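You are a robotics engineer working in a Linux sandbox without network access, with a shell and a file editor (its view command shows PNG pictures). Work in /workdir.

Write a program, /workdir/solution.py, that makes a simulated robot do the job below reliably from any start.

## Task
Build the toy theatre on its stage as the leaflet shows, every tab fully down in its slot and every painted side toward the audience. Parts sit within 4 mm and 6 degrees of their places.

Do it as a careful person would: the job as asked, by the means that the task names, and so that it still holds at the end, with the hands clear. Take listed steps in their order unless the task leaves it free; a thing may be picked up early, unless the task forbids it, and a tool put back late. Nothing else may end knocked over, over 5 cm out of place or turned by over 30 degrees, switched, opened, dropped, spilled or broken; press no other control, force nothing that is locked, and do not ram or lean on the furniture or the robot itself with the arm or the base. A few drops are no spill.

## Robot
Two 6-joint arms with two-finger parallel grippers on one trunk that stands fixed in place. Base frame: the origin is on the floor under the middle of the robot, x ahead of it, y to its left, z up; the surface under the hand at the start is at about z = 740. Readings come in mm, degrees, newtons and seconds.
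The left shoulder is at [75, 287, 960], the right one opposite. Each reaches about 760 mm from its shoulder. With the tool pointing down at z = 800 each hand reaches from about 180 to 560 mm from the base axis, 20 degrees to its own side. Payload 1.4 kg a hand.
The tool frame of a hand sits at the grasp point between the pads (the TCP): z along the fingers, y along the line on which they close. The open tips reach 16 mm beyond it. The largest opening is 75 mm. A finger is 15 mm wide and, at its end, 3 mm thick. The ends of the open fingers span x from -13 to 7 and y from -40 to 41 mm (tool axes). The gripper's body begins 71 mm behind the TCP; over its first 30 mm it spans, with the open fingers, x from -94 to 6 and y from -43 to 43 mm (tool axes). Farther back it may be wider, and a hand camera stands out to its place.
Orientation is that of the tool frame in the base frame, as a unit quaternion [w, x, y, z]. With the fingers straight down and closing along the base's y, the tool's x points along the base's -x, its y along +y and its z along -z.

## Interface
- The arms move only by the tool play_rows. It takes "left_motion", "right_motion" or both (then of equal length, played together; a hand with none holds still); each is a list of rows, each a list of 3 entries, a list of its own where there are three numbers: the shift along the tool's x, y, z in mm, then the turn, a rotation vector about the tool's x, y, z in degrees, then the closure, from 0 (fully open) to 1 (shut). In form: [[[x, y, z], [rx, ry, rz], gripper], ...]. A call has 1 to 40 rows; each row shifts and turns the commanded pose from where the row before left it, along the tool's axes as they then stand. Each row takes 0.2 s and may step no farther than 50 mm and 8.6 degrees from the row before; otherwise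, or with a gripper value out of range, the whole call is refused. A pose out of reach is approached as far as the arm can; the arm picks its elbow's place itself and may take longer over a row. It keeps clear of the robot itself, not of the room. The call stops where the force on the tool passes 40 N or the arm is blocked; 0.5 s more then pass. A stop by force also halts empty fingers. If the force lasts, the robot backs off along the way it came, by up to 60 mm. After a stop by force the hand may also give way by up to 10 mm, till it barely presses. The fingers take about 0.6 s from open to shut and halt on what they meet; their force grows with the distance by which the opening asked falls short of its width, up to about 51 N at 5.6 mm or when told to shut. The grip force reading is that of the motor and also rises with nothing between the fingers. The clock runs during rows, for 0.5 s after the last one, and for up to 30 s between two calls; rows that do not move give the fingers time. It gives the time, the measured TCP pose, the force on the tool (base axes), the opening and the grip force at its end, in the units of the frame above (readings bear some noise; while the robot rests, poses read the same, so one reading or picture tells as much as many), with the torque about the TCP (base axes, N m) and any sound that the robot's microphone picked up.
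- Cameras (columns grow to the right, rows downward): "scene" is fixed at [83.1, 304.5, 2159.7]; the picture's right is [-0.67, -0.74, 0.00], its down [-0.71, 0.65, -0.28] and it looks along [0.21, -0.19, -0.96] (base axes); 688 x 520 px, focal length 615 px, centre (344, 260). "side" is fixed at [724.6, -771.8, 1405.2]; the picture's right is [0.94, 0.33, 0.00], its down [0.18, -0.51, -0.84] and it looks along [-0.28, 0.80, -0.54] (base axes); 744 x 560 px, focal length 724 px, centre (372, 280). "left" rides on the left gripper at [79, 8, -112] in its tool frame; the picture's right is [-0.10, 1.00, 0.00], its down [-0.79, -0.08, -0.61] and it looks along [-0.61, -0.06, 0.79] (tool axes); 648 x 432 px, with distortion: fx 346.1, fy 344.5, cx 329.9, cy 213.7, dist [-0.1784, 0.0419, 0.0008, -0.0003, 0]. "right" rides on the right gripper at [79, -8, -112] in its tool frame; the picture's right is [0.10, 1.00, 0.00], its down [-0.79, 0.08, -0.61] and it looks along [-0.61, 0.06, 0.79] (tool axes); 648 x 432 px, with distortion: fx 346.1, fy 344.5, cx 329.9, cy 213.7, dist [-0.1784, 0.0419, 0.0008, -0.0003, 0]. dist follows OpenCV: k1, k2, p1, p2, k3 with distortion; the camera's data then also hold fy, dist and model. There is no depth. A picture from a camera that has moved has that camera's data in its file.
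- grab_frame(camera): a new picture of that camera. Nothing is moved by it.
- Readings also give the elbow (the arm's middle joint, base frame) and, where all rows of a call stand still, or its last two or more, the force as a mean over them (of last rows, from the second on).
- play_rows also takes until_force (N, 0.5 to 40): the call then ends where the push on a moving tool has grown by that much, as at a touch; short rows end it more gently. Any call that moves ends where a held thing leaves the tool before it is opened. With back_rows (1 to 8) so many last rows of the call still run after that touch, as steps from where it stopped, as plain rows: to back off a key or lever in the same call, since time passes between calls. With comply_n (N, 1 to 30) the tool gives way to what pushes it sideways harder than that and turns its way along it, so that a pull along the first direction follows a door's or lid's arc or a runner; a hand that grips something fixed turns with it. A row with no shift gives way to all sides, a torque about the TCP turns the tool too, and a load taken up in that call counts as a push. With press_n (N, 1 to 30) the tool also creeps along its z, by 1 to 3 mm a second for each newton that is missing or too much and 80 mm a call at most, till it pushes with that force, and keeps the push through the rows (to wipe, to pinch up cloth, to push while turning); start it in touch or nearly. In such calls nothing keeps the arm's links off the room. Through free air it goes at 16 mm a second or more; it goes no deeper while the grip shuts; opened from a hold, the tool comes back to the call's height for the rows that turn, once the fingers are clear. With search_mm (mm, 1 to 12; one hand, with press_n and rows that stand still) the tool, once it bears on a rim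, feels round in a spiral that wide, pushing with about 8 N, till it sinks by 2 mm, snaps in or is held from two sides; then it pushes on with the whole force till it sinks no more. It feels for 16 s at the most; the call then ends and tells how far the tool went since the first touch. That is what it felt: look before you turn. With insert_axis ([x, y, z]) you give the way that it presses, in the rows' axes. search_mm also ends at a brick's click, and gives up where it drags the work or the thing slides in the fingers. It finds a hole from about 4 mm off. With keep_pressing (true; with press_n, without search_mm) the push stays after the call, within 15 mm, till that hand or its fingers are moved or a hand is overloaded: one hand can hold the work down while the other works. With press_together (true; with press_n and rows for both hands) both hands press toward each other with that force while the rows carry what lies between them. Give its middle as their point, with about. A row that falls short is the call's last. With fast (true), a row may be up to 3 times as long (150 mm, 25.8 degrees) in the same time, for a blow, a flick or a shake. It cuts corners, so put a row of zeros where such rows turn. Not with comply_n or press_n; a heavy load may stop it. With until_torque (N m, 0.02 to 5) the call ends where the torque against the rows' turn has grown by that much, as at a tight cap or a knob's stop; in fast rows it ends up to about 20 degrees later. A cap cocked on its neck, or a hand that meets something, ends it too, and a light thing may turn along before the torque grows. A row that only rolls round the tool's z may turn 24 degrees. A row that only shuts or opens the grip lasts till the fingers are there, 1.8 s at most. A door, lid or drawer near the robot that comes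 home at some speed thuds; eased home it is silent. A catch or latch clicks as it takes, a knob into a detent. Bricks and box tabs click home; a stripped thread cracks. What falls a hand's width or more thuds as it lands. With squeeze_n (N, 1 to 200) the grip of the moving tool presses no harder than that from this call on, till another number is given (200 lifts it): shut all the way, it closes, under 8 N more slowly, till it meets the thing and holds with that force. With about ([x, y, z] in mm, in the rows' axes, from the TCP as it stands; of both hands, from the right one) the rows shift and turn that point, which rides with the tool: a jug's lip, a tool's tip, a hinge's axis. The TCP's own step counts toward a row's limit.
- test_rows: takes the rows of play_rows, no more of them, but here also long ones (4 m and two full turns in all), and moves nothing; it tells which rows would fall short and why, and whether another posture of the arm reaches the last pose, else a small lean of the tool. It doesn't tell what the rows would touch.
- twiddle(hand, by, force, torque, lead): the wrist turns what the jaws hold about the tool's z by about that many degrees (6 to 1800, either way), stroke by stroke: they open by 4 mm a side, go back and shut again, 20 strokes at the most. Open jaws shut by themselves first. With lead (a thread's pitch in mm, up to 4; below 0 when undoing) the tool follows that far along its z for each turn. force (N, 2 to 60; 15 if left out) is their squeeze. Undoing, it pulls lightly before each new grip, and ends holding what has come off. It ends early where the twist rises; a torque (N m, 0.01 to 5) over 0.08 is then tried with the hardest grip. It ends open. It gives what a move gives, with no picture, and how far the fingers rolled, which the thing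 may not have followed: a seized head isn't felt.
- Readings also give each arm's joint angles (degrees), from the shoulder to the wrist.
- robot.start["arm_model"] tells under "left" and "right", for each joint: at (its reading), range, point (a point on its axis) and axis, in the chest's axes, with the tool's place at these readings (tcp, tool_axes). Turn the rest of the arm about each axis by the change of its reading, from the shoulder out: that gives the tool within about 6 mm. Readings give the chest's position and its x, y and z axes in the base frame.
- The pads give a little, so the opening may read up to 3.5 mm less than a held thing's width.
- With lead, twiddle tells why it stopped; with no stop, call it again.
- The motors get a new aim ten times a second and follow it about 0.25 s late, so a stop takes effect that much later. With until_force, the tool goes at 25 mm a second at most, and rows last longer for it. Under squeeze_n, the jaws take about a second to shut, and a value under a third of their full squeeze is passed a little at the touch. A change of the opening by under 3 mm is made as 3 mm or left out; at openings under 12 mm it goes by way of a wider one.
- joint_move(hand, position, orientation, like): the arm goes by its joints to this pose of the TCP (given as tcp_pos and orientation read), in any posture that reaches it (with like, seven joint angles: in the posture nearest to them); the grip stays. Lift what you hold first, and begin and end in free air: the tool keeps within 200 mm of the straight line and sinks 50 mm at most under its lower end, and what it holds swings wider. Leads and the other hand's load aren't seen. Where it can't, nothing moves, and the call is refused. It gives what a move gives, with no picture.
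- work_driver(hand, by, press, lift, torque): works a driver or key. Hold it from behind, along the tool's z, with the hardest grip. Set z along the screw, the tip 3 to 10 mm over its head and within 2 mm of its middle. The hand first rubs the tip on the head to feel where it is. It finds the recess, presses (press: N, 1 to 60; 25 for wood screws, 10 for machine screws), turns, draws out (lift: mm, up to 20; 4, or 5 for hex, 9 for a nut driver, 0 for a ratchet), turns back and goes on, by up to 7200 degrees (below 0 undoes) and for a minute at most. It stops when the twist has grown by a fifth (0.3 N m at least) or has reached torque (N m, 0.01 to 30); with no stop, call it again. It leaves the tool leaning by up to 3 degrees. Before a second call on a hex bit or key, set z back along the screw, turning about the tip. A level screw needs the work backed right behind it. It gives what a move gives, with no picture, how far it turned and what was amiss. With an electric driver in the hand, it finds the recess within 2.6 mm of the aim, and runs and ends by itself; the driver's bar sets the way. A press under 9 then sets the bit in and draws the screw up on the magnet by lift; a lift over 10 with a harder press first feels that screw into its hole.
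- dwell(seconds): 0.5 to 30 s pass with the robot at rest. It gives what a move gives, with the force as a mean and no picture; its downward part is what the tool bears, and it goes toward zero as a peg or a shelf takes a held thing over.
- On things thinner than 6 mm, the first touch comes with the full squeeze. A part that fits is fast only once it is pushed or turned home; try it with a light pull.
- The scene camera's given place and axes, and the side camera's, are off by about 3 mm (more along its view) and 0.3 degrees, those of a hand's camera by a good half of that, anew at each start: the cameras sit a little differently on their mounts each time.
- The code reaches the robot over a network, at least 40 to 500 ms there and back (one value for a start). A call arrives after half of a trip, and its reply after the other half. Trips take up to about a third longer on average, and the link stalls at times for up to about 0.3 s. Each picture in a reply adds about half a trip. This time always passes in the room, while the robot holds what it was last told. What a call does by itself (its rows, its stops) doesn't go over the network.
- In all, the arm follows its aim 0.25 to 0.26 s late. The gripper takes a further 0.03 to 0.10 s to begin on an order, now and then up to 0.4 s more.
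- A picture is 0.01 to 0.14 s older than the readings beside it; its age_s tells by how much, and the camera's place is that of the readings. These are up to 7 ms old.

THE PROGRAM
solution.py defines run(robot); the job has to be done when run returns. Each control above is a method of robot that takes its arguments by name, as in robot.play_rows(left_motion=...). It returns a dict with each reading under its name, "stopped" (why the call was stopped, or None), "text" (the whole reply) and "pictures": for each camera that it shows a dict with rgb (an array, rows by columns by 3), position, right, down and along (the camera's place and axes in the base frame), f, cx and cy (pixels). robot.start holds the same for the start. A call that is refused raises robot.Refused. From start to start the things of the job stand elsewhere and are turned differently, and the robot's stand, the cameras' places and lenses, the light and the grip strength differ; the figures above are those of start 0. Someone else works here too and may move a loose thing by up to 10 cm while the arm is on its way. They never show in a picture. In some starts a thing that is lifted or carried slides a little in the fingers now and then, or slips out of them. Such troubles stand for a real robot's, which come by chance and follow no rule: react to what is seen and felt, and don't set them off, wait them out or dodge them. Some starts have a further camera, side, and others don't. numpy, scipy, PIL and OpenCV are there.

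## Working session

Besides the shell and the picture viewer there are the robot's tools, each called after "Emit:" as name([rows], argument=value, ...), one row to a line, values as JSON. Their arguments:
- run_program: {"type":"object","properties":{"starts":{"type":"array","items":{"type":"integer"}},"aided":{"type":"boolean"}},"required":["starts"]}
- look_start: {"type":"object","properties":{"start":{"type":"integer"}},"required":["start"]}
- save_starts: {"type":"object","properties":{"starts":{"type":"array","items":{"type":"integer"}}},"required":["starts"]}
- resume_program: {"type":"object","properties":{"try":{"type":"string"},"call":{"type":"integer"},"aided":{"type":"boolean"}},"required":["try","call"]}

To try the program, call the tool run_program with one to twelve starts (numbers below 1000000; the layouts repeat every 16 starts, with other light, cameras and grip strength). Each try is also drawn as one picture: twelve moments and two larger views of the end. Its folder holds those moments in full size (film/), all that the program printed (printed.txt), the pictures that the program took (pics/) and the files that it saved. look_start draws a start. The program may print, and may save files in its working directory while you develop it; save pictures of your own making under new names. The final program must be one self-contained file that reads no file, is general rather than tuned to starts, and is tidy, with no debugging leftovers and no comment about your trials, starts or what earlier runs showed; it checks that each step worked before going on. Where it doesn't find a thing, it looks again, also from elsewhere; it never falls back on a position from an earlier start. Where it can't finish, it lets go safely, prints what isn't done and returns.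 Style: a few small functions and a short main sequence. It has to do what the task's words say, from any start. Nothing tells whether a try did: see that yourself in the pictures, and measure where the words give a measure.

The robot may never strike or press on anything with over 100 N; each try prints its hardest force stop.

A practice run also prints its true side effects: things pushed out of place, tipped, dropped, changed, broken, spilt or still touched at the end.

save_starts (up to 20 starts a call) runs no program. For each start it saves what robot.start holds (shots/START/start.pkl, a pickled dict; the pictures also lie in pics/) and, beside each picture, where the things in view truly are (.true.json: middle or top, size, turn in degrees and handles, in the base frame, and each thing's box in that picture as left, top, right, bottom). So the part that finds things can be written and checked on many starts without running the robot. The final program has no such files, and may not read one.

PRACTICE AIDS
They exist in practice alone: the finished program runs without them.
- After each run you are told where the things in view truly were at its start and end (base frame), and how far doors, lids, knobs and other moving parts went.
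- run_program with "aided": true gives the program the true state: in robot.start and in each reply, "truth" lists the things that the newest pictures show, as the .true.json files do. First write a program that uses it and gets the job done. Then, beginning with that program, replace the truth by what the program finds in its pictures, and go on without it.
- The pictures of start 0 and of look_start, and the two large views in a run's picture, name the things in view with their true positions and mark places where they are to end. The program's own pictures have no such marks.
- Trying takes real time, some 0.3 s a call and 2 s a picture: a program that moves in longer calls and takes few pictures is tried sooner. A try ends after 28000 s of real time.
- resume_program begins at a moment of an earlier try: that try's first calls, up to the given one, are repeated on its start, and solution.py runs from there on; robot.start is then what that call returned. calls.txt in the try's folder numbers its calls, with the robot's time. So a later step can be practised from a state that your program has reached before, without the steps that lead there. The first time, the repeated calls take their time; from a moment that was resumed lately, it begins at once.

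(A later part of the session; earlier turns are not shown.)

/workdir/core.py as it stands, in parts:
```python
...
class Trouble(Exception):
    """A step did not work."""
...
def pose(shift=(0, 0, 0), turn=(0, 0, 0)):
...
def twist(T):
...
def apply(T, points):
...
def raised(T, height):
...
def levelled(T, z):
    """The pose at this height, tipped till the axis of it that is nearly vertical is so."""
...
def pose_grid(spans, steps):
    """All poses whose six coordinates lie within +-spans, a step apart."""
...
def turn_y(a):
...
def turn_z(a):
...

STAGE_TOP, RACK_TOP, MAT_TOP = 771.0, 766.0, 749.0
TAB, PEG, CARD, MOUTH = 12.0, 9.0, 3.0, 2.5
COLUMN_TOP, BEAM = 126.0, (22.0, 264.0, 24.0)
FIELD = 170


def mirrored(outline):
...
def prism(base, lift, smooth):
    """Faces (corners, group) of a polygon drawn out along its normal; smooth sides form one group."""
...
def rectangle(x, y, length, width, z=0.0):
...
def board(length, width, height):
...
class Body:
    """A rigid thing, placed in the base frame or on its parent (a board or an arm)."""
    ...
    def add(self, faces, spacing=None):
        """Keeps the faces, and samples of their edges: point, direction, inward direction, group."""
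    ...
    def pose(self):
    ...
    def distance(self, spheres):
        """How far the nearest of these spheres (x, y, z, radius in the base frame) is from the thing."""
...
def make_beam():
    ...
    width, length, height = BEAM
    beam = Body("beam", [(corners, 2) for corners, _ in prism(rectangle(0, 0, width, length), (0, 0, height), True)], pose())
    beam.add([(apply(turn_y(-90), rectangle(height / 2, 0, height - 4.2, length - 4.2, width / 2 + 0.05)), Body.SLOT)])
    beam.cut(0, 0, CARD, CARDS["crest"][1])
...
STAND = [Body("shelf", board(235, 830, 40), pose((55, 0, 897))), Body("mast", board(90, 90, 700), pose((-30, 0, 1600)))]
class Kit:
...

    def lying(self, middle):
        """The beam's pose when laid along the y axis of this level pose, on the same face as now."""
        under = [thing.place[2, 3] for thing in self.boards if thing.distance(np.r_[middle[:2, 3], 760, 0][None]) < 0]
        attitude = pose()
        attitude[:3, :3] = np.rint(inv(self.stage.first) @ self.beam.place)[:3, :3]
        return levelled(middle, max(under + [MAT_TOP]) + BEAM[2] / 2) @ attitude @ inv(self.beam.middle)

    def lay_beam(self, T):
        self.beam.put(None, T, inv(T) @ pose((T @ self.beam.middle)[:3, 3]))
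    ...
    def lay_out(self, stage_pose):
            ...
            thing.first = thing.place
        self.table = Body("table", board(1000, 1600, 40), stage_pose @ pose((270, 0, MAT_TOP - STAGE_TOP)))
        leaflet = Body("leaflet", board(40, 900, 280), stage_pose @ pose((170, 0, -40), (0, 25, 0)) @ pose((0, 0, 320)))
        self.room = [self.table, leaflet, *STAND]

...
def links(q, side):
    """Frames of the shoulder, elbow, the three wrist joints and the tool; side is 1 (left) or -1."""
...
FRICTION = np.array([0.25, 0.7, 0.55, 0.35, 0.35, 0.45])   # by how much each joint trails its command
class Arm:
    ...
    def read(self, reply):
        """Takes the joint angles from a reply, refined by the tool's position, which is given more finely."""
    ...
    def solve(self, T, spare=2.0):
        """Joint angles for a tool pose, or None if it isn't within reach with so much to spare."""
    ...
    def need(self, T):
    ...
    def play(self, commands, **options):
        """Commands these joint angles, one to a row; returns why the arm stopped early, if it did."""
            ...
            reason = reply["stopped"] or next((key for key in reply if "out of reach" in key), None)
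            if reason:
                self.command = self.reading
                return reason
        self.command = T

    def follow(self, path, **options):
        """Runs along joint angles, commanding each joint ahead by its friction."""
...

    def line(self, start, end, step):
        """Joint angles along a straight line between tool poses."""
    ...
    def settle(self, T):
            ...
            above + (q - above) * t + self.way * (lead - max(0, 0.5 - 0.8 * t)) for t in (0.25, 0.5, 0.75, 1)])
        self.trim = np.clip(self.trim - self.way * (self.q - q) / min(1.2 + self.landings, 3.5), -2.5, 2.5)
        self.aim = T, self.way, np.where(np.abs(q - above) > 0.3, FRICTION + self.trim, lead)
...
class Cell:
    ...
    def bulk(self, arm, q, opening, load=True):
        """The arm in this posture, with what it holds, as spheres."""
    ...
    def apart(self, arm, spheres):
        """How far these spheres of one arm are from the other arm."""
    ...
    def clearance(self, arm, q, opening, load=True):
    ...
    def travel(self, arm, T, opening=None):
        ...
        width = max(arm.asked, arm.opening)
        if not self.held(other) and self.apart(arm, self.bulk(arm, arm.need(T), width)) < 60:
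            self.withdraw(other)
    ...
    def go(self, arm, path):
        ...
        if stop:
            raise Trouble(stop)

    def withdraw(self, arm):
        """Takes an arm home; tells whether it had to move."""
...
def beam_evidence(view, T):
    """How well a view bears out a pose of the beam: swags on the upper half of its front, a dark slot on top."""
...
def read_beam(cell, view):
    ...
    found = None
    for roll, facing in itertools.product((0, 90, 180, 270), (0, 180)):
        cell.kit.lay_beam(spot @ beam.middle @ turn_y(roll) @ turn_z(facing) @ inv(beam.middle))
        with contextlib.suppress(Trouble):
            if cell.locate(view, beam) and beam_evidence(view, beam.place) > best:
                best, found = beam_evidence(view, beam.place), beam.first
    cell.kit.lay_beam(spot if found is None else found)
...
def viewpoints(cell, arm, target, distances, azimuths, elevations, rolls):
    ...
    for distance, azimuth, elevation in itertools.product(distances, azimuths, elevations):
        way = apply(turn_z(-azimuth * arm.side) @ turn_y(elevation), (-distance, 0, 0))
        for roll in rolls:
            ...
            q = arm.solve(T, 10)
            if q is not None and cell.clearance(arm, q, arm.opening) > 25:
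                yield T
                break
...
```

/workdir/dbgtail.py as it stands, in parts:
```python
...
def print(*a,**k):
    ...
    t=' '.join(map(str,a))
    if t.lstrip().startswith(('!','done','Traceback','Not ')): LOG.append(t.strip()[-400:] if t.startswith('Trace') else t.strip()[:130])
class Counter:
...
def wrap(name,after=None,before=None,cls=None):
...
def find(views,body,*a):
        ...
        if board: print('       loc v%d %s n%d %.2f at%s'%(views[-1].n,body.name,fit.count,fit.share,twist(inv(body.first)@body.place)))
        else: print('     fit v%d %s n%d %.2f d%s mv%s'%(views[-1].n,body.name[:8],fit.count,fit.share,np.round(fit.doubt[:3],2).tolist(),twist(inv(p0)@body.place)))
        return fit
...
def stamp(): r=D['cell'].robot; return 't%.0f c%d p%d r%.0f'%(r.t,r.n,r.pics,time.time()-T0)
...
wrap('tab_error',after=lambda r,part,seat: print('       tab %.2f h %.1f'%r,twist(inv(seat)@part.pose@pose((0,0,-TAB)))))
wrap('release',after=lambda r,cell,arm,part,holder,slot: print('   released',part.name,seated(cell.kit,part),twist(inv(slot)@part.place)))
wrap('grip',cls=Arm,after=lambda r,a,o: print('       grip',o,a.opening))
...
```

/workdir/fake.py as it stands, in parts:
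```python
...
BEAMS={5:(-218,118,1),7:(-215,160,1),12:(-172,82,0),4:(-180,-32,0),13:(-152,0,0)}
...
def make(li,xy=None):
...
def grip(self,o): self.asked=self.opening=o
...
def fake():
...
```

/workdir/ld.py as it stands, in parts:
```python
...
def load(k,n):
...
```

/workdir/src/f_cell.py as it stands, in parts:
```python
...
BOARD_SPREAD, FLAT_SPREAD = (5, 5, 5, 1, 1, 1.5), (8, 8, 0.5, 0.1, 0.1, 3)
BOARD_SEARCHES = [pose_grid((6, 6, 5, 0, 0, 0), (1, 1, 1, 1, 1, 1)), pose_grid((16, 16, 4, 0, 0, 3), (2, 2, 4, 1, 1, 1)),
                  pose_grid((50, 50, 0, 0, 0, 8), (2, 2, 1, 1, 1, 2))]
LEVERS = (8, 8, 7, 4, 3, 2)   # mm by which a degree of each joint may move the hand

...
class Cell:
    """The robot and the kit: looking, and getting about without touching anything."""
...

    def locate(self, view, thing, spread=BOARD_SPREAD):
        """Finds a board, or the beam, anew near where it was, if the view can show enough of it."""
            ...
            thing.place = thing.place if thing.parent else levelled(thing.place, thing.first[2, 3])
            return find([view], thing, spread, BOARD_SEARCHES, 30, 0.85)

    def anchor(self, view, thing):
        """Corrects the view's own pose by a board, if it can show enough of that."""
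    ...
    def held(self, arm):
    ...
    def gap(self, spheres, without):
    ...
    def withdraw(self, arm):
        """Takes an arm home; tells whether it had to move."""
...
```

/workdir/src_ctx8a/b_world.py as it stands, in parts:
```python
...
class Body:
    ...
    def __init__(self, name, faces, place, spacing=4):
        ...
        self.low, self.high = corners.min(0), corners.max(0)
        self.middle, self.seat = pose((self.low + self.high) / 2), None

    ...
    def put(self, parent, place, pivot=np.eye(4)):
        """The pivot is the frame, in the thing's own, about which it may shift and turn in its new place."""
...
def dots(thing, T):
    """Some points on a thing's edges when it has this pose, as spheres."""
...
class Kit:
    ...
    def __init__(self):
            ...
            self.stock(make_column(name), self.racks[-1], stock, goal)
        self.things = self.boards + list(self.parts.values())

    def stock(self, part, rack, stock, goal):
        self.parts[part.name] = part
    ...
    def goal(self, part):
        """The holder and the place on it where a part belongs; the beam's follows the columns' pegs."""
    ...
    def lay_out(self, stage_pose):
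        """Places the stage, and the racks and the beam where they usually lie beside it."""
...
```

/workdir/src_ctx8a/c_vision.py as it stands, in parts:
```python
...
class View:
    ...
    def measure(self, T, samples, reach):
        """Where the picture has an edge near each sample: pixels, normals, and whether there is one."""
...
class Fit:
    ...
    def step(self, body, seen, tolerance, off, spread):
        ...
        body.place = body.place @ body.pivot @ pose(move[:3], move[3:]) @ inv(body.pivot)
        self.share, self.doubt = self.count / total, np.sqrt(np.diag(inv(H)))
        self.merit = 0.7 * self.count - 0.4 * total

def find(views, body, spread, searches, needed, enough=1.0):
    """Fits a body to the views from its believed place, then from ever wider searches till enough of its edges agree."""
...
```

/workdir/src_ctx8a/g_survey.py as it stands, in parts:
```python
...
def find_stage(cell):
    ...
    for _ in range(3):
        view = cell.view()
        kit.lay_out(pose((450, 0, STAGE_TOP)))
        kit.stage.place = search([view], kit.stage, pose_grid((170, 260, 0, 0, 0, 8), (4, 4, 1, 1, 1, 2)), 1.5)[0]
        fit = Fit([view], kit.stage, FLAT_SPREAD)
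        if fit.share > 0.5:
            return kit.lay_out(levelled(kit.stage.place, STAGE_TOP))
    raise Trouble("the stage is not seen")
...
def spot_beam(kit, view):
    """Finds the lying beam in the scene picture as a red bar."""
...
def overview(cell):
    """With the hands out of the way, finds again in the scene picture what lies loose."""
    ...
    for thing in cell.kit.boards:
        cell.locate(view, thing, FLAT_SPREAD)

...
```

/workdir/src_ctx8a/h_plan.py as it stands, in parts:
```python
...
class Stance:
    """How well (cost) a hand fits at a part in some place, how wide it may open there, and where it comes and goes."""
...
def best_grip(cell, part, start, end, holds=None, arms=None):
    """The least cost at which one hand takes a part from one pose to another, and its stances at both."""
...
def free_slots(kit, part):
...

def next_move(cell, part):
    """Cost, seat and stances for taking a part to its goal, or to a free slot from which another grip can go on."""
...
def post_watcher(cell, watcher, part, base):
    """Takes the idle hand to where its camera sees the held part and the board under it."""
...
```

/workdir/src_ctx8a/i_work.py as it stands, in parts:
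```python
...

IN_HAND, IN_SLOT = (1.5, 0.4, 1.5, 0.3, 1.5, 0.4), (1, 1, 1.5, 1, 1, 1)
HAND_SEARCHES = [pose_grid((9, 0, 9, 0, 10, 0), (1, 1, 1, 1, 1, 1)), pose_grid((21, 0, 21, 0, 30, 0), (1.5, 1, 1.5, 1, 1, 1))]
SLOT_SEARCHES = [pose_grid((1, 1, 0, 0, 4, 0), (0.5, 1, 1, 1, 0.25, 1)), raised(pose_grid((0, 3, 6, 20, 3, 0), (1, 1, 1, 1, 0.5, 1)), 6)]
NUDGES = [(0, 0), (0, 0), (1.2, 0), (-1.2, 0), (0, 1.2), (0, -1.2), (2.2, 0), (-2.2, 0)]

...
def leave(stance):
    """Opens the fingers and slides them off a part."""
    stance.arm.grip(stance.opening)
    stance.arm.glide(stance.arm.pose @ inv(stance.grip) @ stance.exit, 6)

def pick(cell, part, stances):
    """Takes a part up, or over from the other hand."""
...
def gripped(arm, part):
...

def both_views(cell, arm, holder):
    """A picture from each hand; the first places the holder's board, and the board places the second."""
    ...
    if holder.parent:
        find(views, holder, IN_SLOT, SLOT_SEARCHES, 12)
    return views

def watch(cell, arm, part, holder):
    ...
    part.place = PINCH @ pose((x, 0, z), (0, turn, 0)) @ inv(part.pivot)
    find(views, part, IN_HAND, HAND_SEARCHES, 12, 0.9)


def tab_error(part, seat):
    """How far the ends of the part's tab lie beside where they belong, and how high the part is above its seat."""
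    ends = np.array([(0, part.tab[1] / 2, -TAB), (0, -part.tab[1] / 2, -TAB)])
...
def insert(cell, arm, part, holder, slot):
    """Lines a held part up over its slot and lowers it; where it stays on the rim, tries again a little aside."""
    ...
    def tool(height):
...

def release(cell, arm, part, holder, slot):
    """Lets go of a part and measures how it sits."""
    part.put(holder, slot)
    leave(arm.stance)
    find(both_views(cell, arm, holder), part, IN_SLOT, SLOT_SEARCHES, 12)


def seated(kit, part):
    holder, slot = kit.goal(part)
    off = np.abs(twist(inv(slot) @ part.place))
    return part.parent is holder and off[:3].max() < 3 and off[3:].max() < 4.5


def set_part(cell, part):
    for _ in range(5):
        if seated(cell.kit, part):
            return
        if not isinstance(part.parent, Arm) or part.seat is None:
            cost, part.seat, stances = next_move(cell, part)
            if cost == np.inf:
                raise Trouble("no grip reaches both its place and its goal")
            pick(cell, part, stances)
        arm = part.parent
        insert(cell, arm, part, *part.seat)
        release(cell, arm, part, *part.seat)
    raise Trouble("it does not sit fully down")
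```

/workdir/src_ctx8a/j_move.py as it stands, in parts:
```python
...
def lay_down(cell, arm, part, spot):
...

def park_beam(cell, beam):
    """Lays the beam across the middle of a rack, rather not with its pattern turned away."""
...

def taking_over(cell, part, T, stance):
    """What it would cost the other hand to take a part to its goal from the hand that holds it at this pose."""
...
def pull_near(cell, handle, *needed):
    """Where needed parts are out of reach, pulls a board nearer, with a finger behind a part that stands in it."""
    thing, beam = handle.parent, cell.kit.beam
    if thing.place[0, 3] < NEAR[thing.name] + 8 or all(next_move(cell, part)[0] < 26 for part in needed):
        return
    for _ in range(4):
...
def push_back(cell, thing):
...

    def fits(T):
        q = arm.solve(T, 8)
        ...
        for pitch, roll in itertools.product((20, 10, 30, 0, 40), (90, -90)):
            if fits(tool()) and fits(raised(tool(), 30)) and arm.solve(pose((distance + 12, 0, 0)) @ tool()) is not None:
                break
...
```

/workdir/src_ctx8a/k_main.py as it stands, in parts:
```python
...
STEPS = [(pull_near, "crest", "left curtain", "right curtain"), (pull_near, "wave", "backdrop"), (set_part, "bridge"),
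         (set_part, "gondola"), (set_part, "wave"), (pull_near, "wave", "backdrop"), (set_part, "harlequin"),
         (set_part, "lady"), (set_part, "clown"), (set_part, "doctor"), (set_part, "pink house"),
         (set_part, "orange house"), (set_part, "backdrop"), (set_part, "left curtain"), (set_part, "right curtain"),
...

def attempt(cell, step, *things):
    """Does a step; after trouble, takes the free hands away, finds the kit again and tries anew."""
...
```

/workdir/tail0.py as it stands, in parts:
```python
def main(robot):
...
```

```bash
cd /workdir; cat > ed1.py <<'E'
def rep(f,a,b,n=1):
    s=open('src/'+f).read(); assert s.count(a)>=1,(f,a); assert n==0 or s.count(a)==n,(f,a,s.count(a)); open('src/'+f,'w').write(s.replace(a,b))
def between(f,a,b,new):
    s=open('src/'+f).read(); i=s.index(a); j=s.index(b,i) if b else len(s); open('src/'+f,'w').write(s[:i]+new+s[j:])
E
cat > e1.py <<'E'
from ed1 import *
# world
rep('b_world.py','STAGE_TOP, RACK_TOP, MAT_TOP = 771.0, 766.0, 749.0','STAGE_TOP, RACK_TOP, MAT_TOP, TABLE_TOP = 771.0, 766.0, 749.0, 740.0')
rep('b_world.py','FIELD = 170\n','FIELD = 170\nATTITUDES = [turn_y(roll) @ turn_z(facing) for roll in (0, 90, 180, 270) for facing in (0, 180)]   # of a lying beam\n')
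between('b_world.py','    def lying(self','    def lay_beam','''    def lying(self, middle):
        """The beam's pose when laid along the y axis of this level pose, on the face that is now undermost."""
        tops = [thing.place[2, 3] for thing in self.boards + [self.mat]
                if thing.distance(np.r_[middle[:2, 3], thing.place[2, 3] - 4, 0][None]) < 0]
        attitude = max(ATTITUDES, key=lambda A: (A * self.beam.pose)[:3, :3].sum())
        return levelled(middle, max(tops + [TABLE_TOP]) + BEAM[2] / 2) @ attitude @ inv(self.beam.middle)

''')
rep('b_world.py','''        self.table = Body("table", board(1000, 1600, 40), stage_pose @ pose((270, 0, MAT_TOP - STAGE_TOP)))
''','''        self.mat = Body("mat", board(326, 800, 9), stage_pose @ pose((-33, 0, MAT_TOP - STAGE_TOP)), 400)
        table = Body("table", board(1000, 1600, 40), stage_pose @ pose((270, 0, TABLE_TOP - STAGE_TOP)), 400)
''')
rep('b_world.py','self.room = [self.table, leaflet, *STAND]','self.room = [self.mat, table, leaflet, *STAND]')
rep('b_world.py','''    beam = Body("beam", [(corners, 2) for corners, _ in prism(rectangle(0, 0, width, length), (0, 0, height), True)], pose())
''','''    faces = [(corners, 2) for corners, _ in prism(rectangle(0, 0, width, length), (0, 0, height), True)]
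    beam = Body("beam", faces, pose())
    beam.add(faces[2::2], 2)
''')
# arm
rep('e_arm.py','''            if reason:
                self.command = self.reading
                return reason
''','''            if reason:
                self.command = self.reading
                if "other arm" in str(reply.get(reason)):
                    raise Trouble("the other arm is in the way")
                return reason
''')
rep('e_arm.py','''    def line(self''','''    def catch_up(self):
        """The robot's command slowly drifts from the one kept here; the joints' lag after a free move tells how."""
        lag = twist(inv(self.command) @ links(self.motors + self.way * FRICTION, self.side)[-1])
        self.command = self.command @ pose(lag[:3] / 4, lag[3:] / 12)

    def relax(self):
        """Stops pressing, so that the hand does not jump when it lets go."""
        self.way = np.zeros(6)
        self.play([self.q] * 2)

    def line(self''')
rep('e_arm.py','-2.5, 2.5)','-3.5, 3.5)')
rep('f_cell.py','''            raise Trouble(stop)
''','''            raise Trouble(stop)
        arm.catch_up()
''')
rep('f_cell.py','arm.need(T), width)) < 60:','arm.need(T), width)) < 70:')
rep('h_plan.py','''        way = apply(turn_z(-azimuth * arm.side) @ turn_y(elevation), (-distance, 0, 0))''','''        turn = turn_z(cell.random.normal(-azimuth * arm.side, 4)) @ turn_y(cell.random.normal(elevation, 2))
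        way = apply(turn, (-distance, 0, 0))''')
rep('h_plan.py','''            if q is not None and cell.clearance(arm, q, arm.opening) > 25:
''','''            if q is not None and cell.clearance(arm, q, arm.opening) > 25 and cell.apart(arm, cell.bulk(arm, q, arm.opening)) > 70:
''')
rep('g_survey.py','''    for roll, facing in itertools.product((0, 90, 180, 270), (0, 180)):
        cell.kit.lay_beam(spot @ beam.middle @ turn_y(roll) @ turn_z(facing) @ inv(beam.middle))
''','''    for attitude in ATTITUDES:
        cell.kit.lay_beam(spot @ beam.middle @ attitude @ inv(beam.middle))
''')
rep('g_survey.py','beam_evidence(view, beam.place), beam.first','beam_evidence(view, beam.place), levelled(beam.place, beam.first[2, 3])')
E
python3 e1.py; ./build.sh; grep -n 'kit.table\|\.table' src/*.py *.py | grep -v '^core\|^solution\|^tail' | head; python3 - <<'E'
from core import *
f=prism(rectangle(0,0,22,264),(0,0,24),True)
for c,g in f: print(g,c.min(0),c.max(0))
E
```

```text
e1.py:13:rep('b_world.py','''        self.table = Body("table", board(1000, 1600, 40), stage_pose @ pose((270, 0, MAT_TOP - STAGE_TOP)))
e1.py:17:rep('b_world.py','self.room = [self.table, leaflet, *STAND]','self.room = [self.mat, table, leaflet, *STAND]')
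0 [ -11. -132.    0.] [ 11. 132.   0.]
1 [ -11. -132.   24.] [ 11. 132.  24.]
2 [ -11. -132.    0.] [  11. -132.   24.]
2 [  11. -132.    0.] [ 11. 132.  24.]
2 [-11. 132.   0.] [ 11. 132.  24.]
2 [ -11. -132.    0.] [-11. 132.  24.]
```

```bash
cd /workdir; cat > e2.py <<'E'
from ed1 import *
rep('b_world.py','self.middle, self.seat = pose((self.low + self.high) / 2), None','self.middle, self.seat, self.unseen = pose((self.low + self.high) / 2), None, False')
rep('b_world.py','''        self.things = self.boards + list(self.parts.values())
''','''        self.things = self.boards + list(self.parts.values())
        self.lay_out(pose((450, 0, STAGE_TOP)))
''')
rep('c_vision.py','self.share, self.doubt = self.count / total, np.sqrt(np.diag(inv(H)))\n        self.merit = 0.7 * self.count - 0.4 * total','self.share, self.merit = self.count / total, 0.7 * self.count - 0.4 * total')
rep('f_cell.py','''LEVERS = ''','''MOVED_SEARCHES = BOARD_SEARCHES + [pose_grid((112, 112, 0, 0, 0, 24), (3.5, 3.5, 1, 1, 1, 2))]
OFFER_SEARCHES = BOARD_SEARCHES[:2] + [pose_grid((6, 6, 6, 0, 25, 0), (1.5, 1.5, 1.5, 1, 1, 1))]
LEVERS = ''')
rep('f_cell.py','def locate(self, view, thing, spread=BOARD_SPREAD):','def locate(self, view, thing, spread=BOARD_SPREAD, searches=BOARD_SEARCHES):')
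rep('f_cell.py','return find([view], thing, spread, BOARD_SEARCHES, 30, 0.85)','return find([view], thing, spread, OFFER_SEARCHES if thing.parent else searches, 30, 0.85)')
rep('g_survey.py','cell.locate(view, thing, FLAT_SPREAD)','cell.locate(view, thing, FLAT_SPREAD, MOVED_SEARCHES)')
rep('g_survey.py','''    view = cell.view()
    if cell.kit.beam.parent is None:
        spot_beam(cell.kit, view)
    for thing in cell.kit.boards:
        cell.locate(view, thing, FLAT_SPREAD, MOVED_SEARCHES)
''','''    view = cell.view()
    for thing in cell.kit.boards:
        cell.locate(view, thing, FLAT_SPREAD, MOVED_SEARCHES)
    if cell.kit.beam.parent is None:
        spot_beam(cell.kit, view)
''')
rep('h_plan.py','''def next_move(''','''def fits(cell, part, place):
    """Whether the hand that holds a part, just as it holds it, has room to set it down at this pose."""
    stance = Stance(cell, part.parent, part, place, inv(part.place))
    if stance.cost < np.inf:
        part.parent.stance = stance
    return stance.cost < np.inf


def next_move(''')
rep('i_work.py','''IN_HAND, IN_SLOT = (1.5, 0.4, 1.5, 0.3, 1.5, 0.4), (1, 1, 1.5, 1, 1, 1)''','''IN_HAND, IN_SLOT, ON_PEGS = (1.5, 0.4, 1.5, 0.3, 1.5, 0.4), (1, 1, 1.5, 1, 1, 1), (0.7, 0.7, 1.5, 0.7, 0.02, 0.4)''')
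rep('i_work.py','NUDGES = ','PEG_SEARCHES = [raised(pose_grid((2, 2, 6, 3, 0, 0), (1, 1, 1, 0.5, 1, 1)), 5)]\nNUDGES = ')
rep('i_work.py','''    stance.arm.grip(stance.opening)
''','''    stance.arm.relax()
    stance.arm.grip(stance.opening)
''')
rep('i_work.py','''def both_views(''','''def measure(views, part):
    """Finds how a part sits in its slot, or the beam on its pegs."""
    find(views, part, *((ON_PEGS, PEG_SEARCHES) if part.name == "beam" else (IN_SLOT, SLOT_SEARCHES)), 12)
    part.unseen = False


def look_again(cell, part):
    """Measures a standing part with each hand's camera in turn, from a new post."""
    for arm in cell.arms.values():
        with contextlib.suppress(Trouble):
            cell.withdraw(arm)
            post_watcher(cell, arm, part, part.base)
            view = cell.view(arm)
            if cell.anchor(view, part.base):
                return measure([view], part)
    raise Trouble(f"the {part.name} is not seen in its slot")


def both_views(''')
rep('i_work.py','        find(views, holder, IN_SLOT, SLOT_SEARCHES, 12)\n','        measure(views, holder)\n')
rep('i_work.py','''    find(views, part, IN_HAND, HAND_SEARCHES, 12, 0.9)
''','''    find(views, part, IN_HAND, HAND_SEARCHES, 12, 0.9)
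    slide = twist(inv(part.pivot) @ arm.stance.grip @ part.place @ part.pivot)
    if max(norm(slide[:3]) / 2, abs(slide[4])) > 7 and not fits(cell, part, holder.pose @ part.seat[1]):
        raise Trouble("it has slid too far in the fingers")
''')
between('i_work.py','def release(',None,'''def release(cell, arm, part, holder, slot):
    """Lets go of a part and measures how it sits."""
    part.put(holder, slot)
    part.unseen = True
    leave(arm.stance)
    with contextlib.suppress(Trouble):
        measure(both_views(cell, arm, holder), part)


def seated(kit, part):
    holder, slot = kit.goal(part)
    off = np.abs(twist(inv(slot) @ part.place))
    return part.parent is holder and not part.unseen and off[:3].max() < 3 and off[3:].max() < 4.5


def first_fit(cell, part, seats):
    return next((seat for seat in seats if fits(cell, part, seat[0].pose @ seat[1])), part.seat)


def set_part(cell, part):
    """Takes a part to its goal, if need be by way of a free slot, till it is seen to sit there."""
    for _ in range(5):
        if part.unseen:
            look_again(cell, part)
        if seated(cell.kit, part):
            return
        if isinstance(part.parent, Arm) and part.seat:
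            part.seat = first_fit(cell, part, [cell.kit.goal(part), *free_slots(cell.kit, part)])
        else:
            cost, part.seat, stances = next_move(cell, part)
            if cost == np.inf:
                raise Trouble("no grip reaches both its place and its goal")
            pick(cell, part, stances)
        arm = part.parent
        insert(cell, arm, part, *part.seat)
        release(cell, arm, part, *part.seat)
    raise Trouble("it does not sit fully down")


''')
between('j_move.py','def park_beam','def taking_over','''def resting_places(cell, beam):
    """Free places for the beam across the middle of a rack."""
    spots = [cell.kit.lying(rack.place @ pose((0, 12 * side, 0), (0, 0, turn)))
             for side, rack in cell.kit.racks.items() for turn in (0, 180)]
    return [spot for spot in spots if cell.gap(dots(beam, raised(spot, 20)), beam) > 10]


def park_beam(cell, beam):
    """Lays the beam on a rack, rather not with its pattern turned away."""
    least, best = np.inf, None
    for spot in resting_places(cell, beam):
        cost, stances = best_grip(cell, beam, beam.pose, spot)
        if cost - 10 * spot[0, 0] < least:
            least, best = cost - 10 * spot[0, 0], (stances, spot)
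    if best is None:
        raise Trouble("the beam cannot be laid on a rack")
    pick(cell, beam, best[0])
    lay_down(cell, beam.parent, beam, best[1])


''')
rep('j_move.py','''    thing, beam = handle.parent, cell.kit.beam
''','''    thing, beam = handle.parent, cell.kit.beam
    free_hands(cell)
''')
rep('j_move.py','    def fits(T):','    def has_room(T):')
rep('j_move.py','if fits(tool()) and fits(raised(tool(), 30))','if has_room(tool()) and has_room(raised(tool(), 30))')
between('k_main.py','def attempt(',None,'''def put_away(cell, arm, part):
    """Sets a held part into a free slot, or the beam on a rack."""
    if part is cell.kit.beam:
        for spot in resting_places(cell, part):
            if fits(cell, part, spot):
                return lay_down(cell, arm, part, spot)
    else:
        part.seat = first_fit(cell, part, free_slots(cell.kit, part))
        insert(cell, arm, part, *part.seat)
        release(cell, arm, part, *part.seat)


def free_hands(cell):
    """Puts away what the hands hold; failing that, lets go of it just over whatever is below."""
    for arm in cell.arms.values():
        if cell.held(arm):
            with contextlib.suppress(Trouble):
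                put_away(cell, arm, cell.held(arm))
        part = cell.held(arm)
        if part:
            way = (arm.solve(raised(arm.pose, -depth)) for depth in range(0, 300, 4))
            arm.follow(list(itertools.takewhile(lambda q: q is not None and cell.clearance(arm, q, arm.opening) > 2, way)))
            part.put(None, part.pose)
            arm.grip(part.thickness + 12)


def note_loss(kit, part):
    """A part that has left the fingers is sought in the nearest slot, the beam also wherever it may lie."""
    def distance(seat):
        return norm((seat[0].pose @ seat[1] - part.pose)[:3, 3])

    seat = min([kit.goal(part), *free_slots(kit, part)], key=distance)
    if part is kit.beam and distance(seat) > 30:
        kit.lay_beam(kit.lying(kit.stage.place @ pose((-150, 0, 0))))
    else:
        part.put(*seat)
        part.unseen = True


def recover(cell):
    """Feels what the hands still hold, takes the free ones away and finds the kit again."""
    for arm in cell.arms.values():
        part = cell.held(arm)
        if part:
            arm.grip(0)
            if not gripped(arm, part):
                note_loss(cell.kit, part)
    with contextlib.suppress(Trouble):
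        overview(cell)


def attempt(cell, step, *things):
    """Does a step, in four tries at the most; tells whether it worked."""
    for again in range(4):
        try:
            if again:
                recover(cell)
            step(cell, *things)
            return True
        except (Trouble, cell.robot.Refused) as trouble:
            print(f"{step.__name__} {things[0].name if things else ''}: {trouble}")
    return False


def build(cell):
    for step, *names in STEPS:
        if not attempt(cell, step, *map(cell.kit.parts.get, names)) and step is not pull_near:
            return


def run(robot):
    cell = Cell(robot)
    if attempt(cell, survey):
        build(cell)
    attempt(cell, free_hands)
    for thing in cell.kit.boards:
        attempt(cell, push_back, thing)
    attempt(cell, overview)
    undone = [name for name, part in cell.kit.parts.items() if not seated(cell.kit, part)]
    print("Not in place: " + ", ".join(undone) if undone else "The theatre is built.")
''')
E
python3 e2.py; ./build.sh
python3 - <<'E'
s=open('/workdir/dbgtail.py').read()
s=s.replace("n%d %.2f d%s mv%s'%(views[-1].n,body.name[:8],fit.count,fit.share,np.round(fit.doubt[:3],2).tolist(),","n%d %.2f mv%s'%(views[-1].n,body.name[:8],fit.count,fit.share,")
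s=s.replace("('!','done','Traceback','Not ')","('!','done','Traceback','Not ','The theatre')")
s=s.replace("wrap('release',","wrap('look_again',before=lambda cell,part: print('   !look again',part.name,stamp()))\nwrap('release',")
open('/workdir/dbgtail.py','w').write(s)
open('/workdir/tail0.py','w').write('')
E
python3 fake.py 5 12 & python3 fake.py 7 4; wait
```

```text
layout 7 (480, 154) 
   !! pull_near wave TROUBLE the beam cannot be laid on a rack ['pull_near', 'park_beam'] brid:L14 gond:L13 wave:L12 [pull stage 48] harl:L11 lady:R12 clow:L9 doct:L11 phou:L15 ohou:L11 
   !! set_part backdrop TROUBLE no grip reaches both its place and its goal ['set_part'] lcur:R29 lcur:L10 rcur:R17 lcol:L19 rcol:R11 
   !! set_beam beam TROUBLE the beam cannot be passed from hand to hand ['set_beam', 'offer_beam'] cres:L11 
layout 5 (446, -85) brid:L13 gond:R13 wave:L18 harl:R10 lady:R9 clow:R9 doct:R9 phou:L17 ohou:L15 back:L21 lcur:R14 rcur:R11 lcol:R13 rcol:R10 beam:R9 cres:R9 
layout 4 (388, 46) brid:L9 gond:L12 wave:L11 harl:R10 lady:R9 clow:R9 doct:R9 phou:L12 ohou:L10 back:L12 lcur:R13 rcur:R10 lcol:R18 rcol:R10 beam:L14 beam:L14 cres:R10 
layout 12 (529, 111) [pull right rack 84] [pull left rack 106 parked] brid:L22 gond:L16 wave:L14 [pull stage 97] harl:L12 lady:R11 clow:L9 doct:R10 phou:L13 ohou:L10 back:L19 lcur:R20 rcur:R13 lcol:L21 rcol:R10 beam:R13 beam:R13 cres:L12 
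```

```bash
cd /workdir; cat > e3.py <<'E'
from ed1 import *
rep('b_world.py','board(326, 800, 9), stage_pose @ pose((-33, 0,','board(320, 800, 9), stage_pose @ pose((-30, 0,')
rep('b_world.py','thing.place[2, 3] - 4, 0][None]) < 0]','thing.place[2, 3] - 4, 0][None]) < 7]')
E
python3 e3.py; ./build.sh; python3 fake.py 7; grep -h 'beam t\|spot\|pick beam' runs/022_start39/log.txt runs/022_start37/log.txt | cut -c1-130 | head -14; python3 - <<'E'
import json,glob
for s in range(16):
    d=json.load(open(glob.glob('/workdir/shots/%d/pics/*scene.true.json'%s)[0]))['things']
    print(s,d[0]['centre'],[t['name'] for t in d if 'beam' in t['name'] or 'arch' in t['name']],len(d),end=' | ')
E
```

```text
layout 7 (480, 154) [pull left rack 57 parked] brid:L13 gond:L13 wave:L12 [pull stage 48] harl:L11 lady:R12 clow:L9 doct:L11 phou:L13 ohou:L10 back:L22 lcur:R29 lcur:L10 rcur:R17 lcol:L19 rcol:R11 beam:L9 cres:L11 
       spot [-212.   160.   -22.2   -0.    -0.     0. ]
beam t144 c41 p16 r131 [-200.   160.   -10.2  127.3   -0.  -127.3]
       spot [-200.   160.   -10.2  127.3   -0.  -127.3]
       spot [-200.   160.   -10.2  127.3   -0.  -127.3]
       spot [-200.   160.   -10.2  127.3   -0.  -127.3]
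   pick beam t210 c70 p20 r204 left cost 7.6 pinch(30,12) z=(0.87,-0.50,0.00) open 36
       spot [ -60. -296.    5.   -0.   90.   -0.]
       spot [ -60.  -296.     6.9   -0.    90.    -0. ]
       spot [ -60.  -296.     2.2   -0.    90.    -0. ]
       spot [ -64.  -304.     3.9   -0.    90.    -0. ]
       spot [ -64.  -304.     6.8   -0.    90.    -0. ]
       spot [-212.   120.   -21.2    0.     0.     0. ]
beam t159 c46 p18 r145 [-200.   120.    -9.2 -127.3   -0.   127.3]
       spot [-200.   120.    -9.2 -127.3   -0.   127.3]
0 [485.0, 40.0, 760.0] [] 16 | 1 [388.0, 21.0, 760.0] [] 16 | 2 [490.0, -4.0, 760.0] [] 16 | 3 [392.0, 112.0, 760.0] [] 16 | 4 [388.0, 46.0, 760.0] [] 16 | 5 [446.0, -85.0, 760.0] [] 16 | 6 [429.0, 57.0, 760.0] [] 16 | 7 [480.0, 154.0, 760.0] [] 16 | 8 [484.0, 132.0, 760.0] [] 16 | 9 [439.0, -2.0, 760.0] [] 16 | 10 [523.0, 52.0, 760.0] [] 16 | 11 [439.0, 112.0, 760.0] [] 16 | 12 [529.0, 111.0, 760.0] [] 16 | 13 [431.0, 18.0, 760.0] [] 16 | 14 [386.0, 22.0, 760.0] [] 16 | 15 [377.0, 71.0, 760.0] [] 16 | 
```

```bash
cd /workdir; cat > t79.py <<'E'
from dbg import *
import fake,core,sys
fake.fake()
li=int(sys.argv[1])
for X in (-204,-208,-212,-216,-220,-224):
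  for roll in (turn_z(180)@turn_y(90),turn_z(180)@turn_y(-90)):
    cell=fake.make(li); kit=cell.kit; b=kit.beam; b.place=roll; kit.lay_beam(kit.lying(kit.stage.place@pose((X,fake.BEAMS[li][1],0))))
    try:
        (park_beam if li==7 else offer_beam)(cell,b); a=[a for a in cell.arms.values() if a.stance][0]; print(X,'ok %.1f'%a.stance.cost,end=' | ')
    except Trouble as e: print(X,e,end=' | ')
print()
E
python3 t79.py 7 & python3 t79.py 5; wait
```

```text
-204 the beam cannot be laid on a rack | -204 the beam cannot be laid on a rack | -208 the beam cannot be laid on a rack | -208 the beam cannot be laid on a rack | -212 ok 12.0 | -212 ok 12.0 | -216 ok 12.9 | -216 ok 12.9 | -220 ok 12.9 | -220 ok 12.9 | -224 ok 12.9 | -224 ok 12.9 | 
-204 the beam cannot be passed from hand to hand | -204 the beam cannot be passed from hand to hand | -208 the beam cannot be passed from hand to hand | -208 the beam cannot be passed from hand to hand | -212 ok 5.4 | -212 ok 5.2 | -216 ok 5.4 | -216 ok 5.2 | -220 ok 5.4 | -220 ok 5.2 | -224 ok 5.4 | -224 ok 5.2 | 
```

```bash
cd /workdir; cat > e3.py <<'E'
from ed1 import *
rep('b_world.py','board(320, 800, 9), stage_pose @ pose((-30, 0,','board(300, 780, 9), stage_pose @ pose((-29, 0,')
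rep('b_world.py','''        tops = [thing.place[2, 3] for thing in self.boards + [self.mat]
                if thing.distance(np.r_[middle[:2, 3], thing.place[2, 3] - 4, 0][None]) < 7]
''','''        tops = [thing.place[2, 3] for thing in self.boards + [self.mat]
                if thing.distance(np.r_[middle[:2, 3], thing.place[2, 3], 0][None]) < (18 if thing is self.mat else 1)]
''')
E
python3 e3.py; ./build.sh; python3 t79.py 7 & python3 t79.py 5; wait; cat stats.py; python3 mk.py tail0.py; python3 -c "
import solution"
```

```text
-204 ok 12.0 | -204 ok 12.0 | -208 ok 12.9 | -208 ok 12.9 | -212 ok 12.9 | -212 ok 12.9 | -216 ok 12.9 | -216 ok 12.9 | -220 ok 12.9 | -220 ok 12.9 | -224 ok 12.9 | -224 ok 12.9 | 
-204 ok 5.4 | -204 ok 5.2 | -208 ok 5.4 | -208 ok 5.2 | -212 ok 5.4 | -212 ok 5.2 | -216 ok 5.4 | -216 ok 5.2 | -220 ok 5.4 | -220 ok 5.2 | -224 ok 5.4 | -224 ok 5.2 | 
import sys,glob,re,numpy as np
for d in sorted(glob.glob('runs/%s_*'%sys.argv[1])):
    print(d); cur=None; rows=[]
    L=open(d+'/log.txt').read().split('\n'); out=[]; first=False
    for l in L:
        if l.startswith('== '): cur=l[3:].split(' t')[0]
        if l.startswith('   insert'): out.append([cur,0,0,0,[]]); first=True
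        if not out: continue
        if l.startswith('   released'): out[-1][4].append('R' if 'True' in l else 'R!'); out.append(['',0,0,0,[]])
        if l.strip().startswith('rub'): out[-1][2]+=1
        m=re.match(r'\s+fit v(\d+) (.*?) n(\d+) ([\d.]+) .* mv\[(.*)\]',l)
        if m and out[-1][0] and m[2][:4]==cur[:4]:
            v=np.array(m[5].split(),float); out[-1][1]+=1
            if np.abs(v[:3]).max()>(5.5 if first else 3) or np.abs(v[3:]).max()>3: out[-1][4].append('v%s:%s(%.0f,%.0f,%.0f°)%s'%(m[1],'f' if first else '',v[1],v[2],v[3],m[4]))
            first=False
    print('  ',' | '.join('%s w%d r%d %s'%(o[0][:4] if ' ' not in o[0] else o[0][0]+o[0].split()[1][:3],o[1]-1,o[2],' '.join(x for x in o[4] if x!='R')) for o in out if o[0]))
```

```bash
cd /workdir; sed -i 's/ (\[\\d.\]+) .\* mv/ ([\\d.]+) .*mv/' stats.py; grep -n 'm=re' stats.py; cp -r src src_ctx8b
```

```text
11:        m=re.match(r'\s+fit v(\d+) (.*?) n(\d+) ([\d.]+) .*mv\[(.*)\]',l)
```

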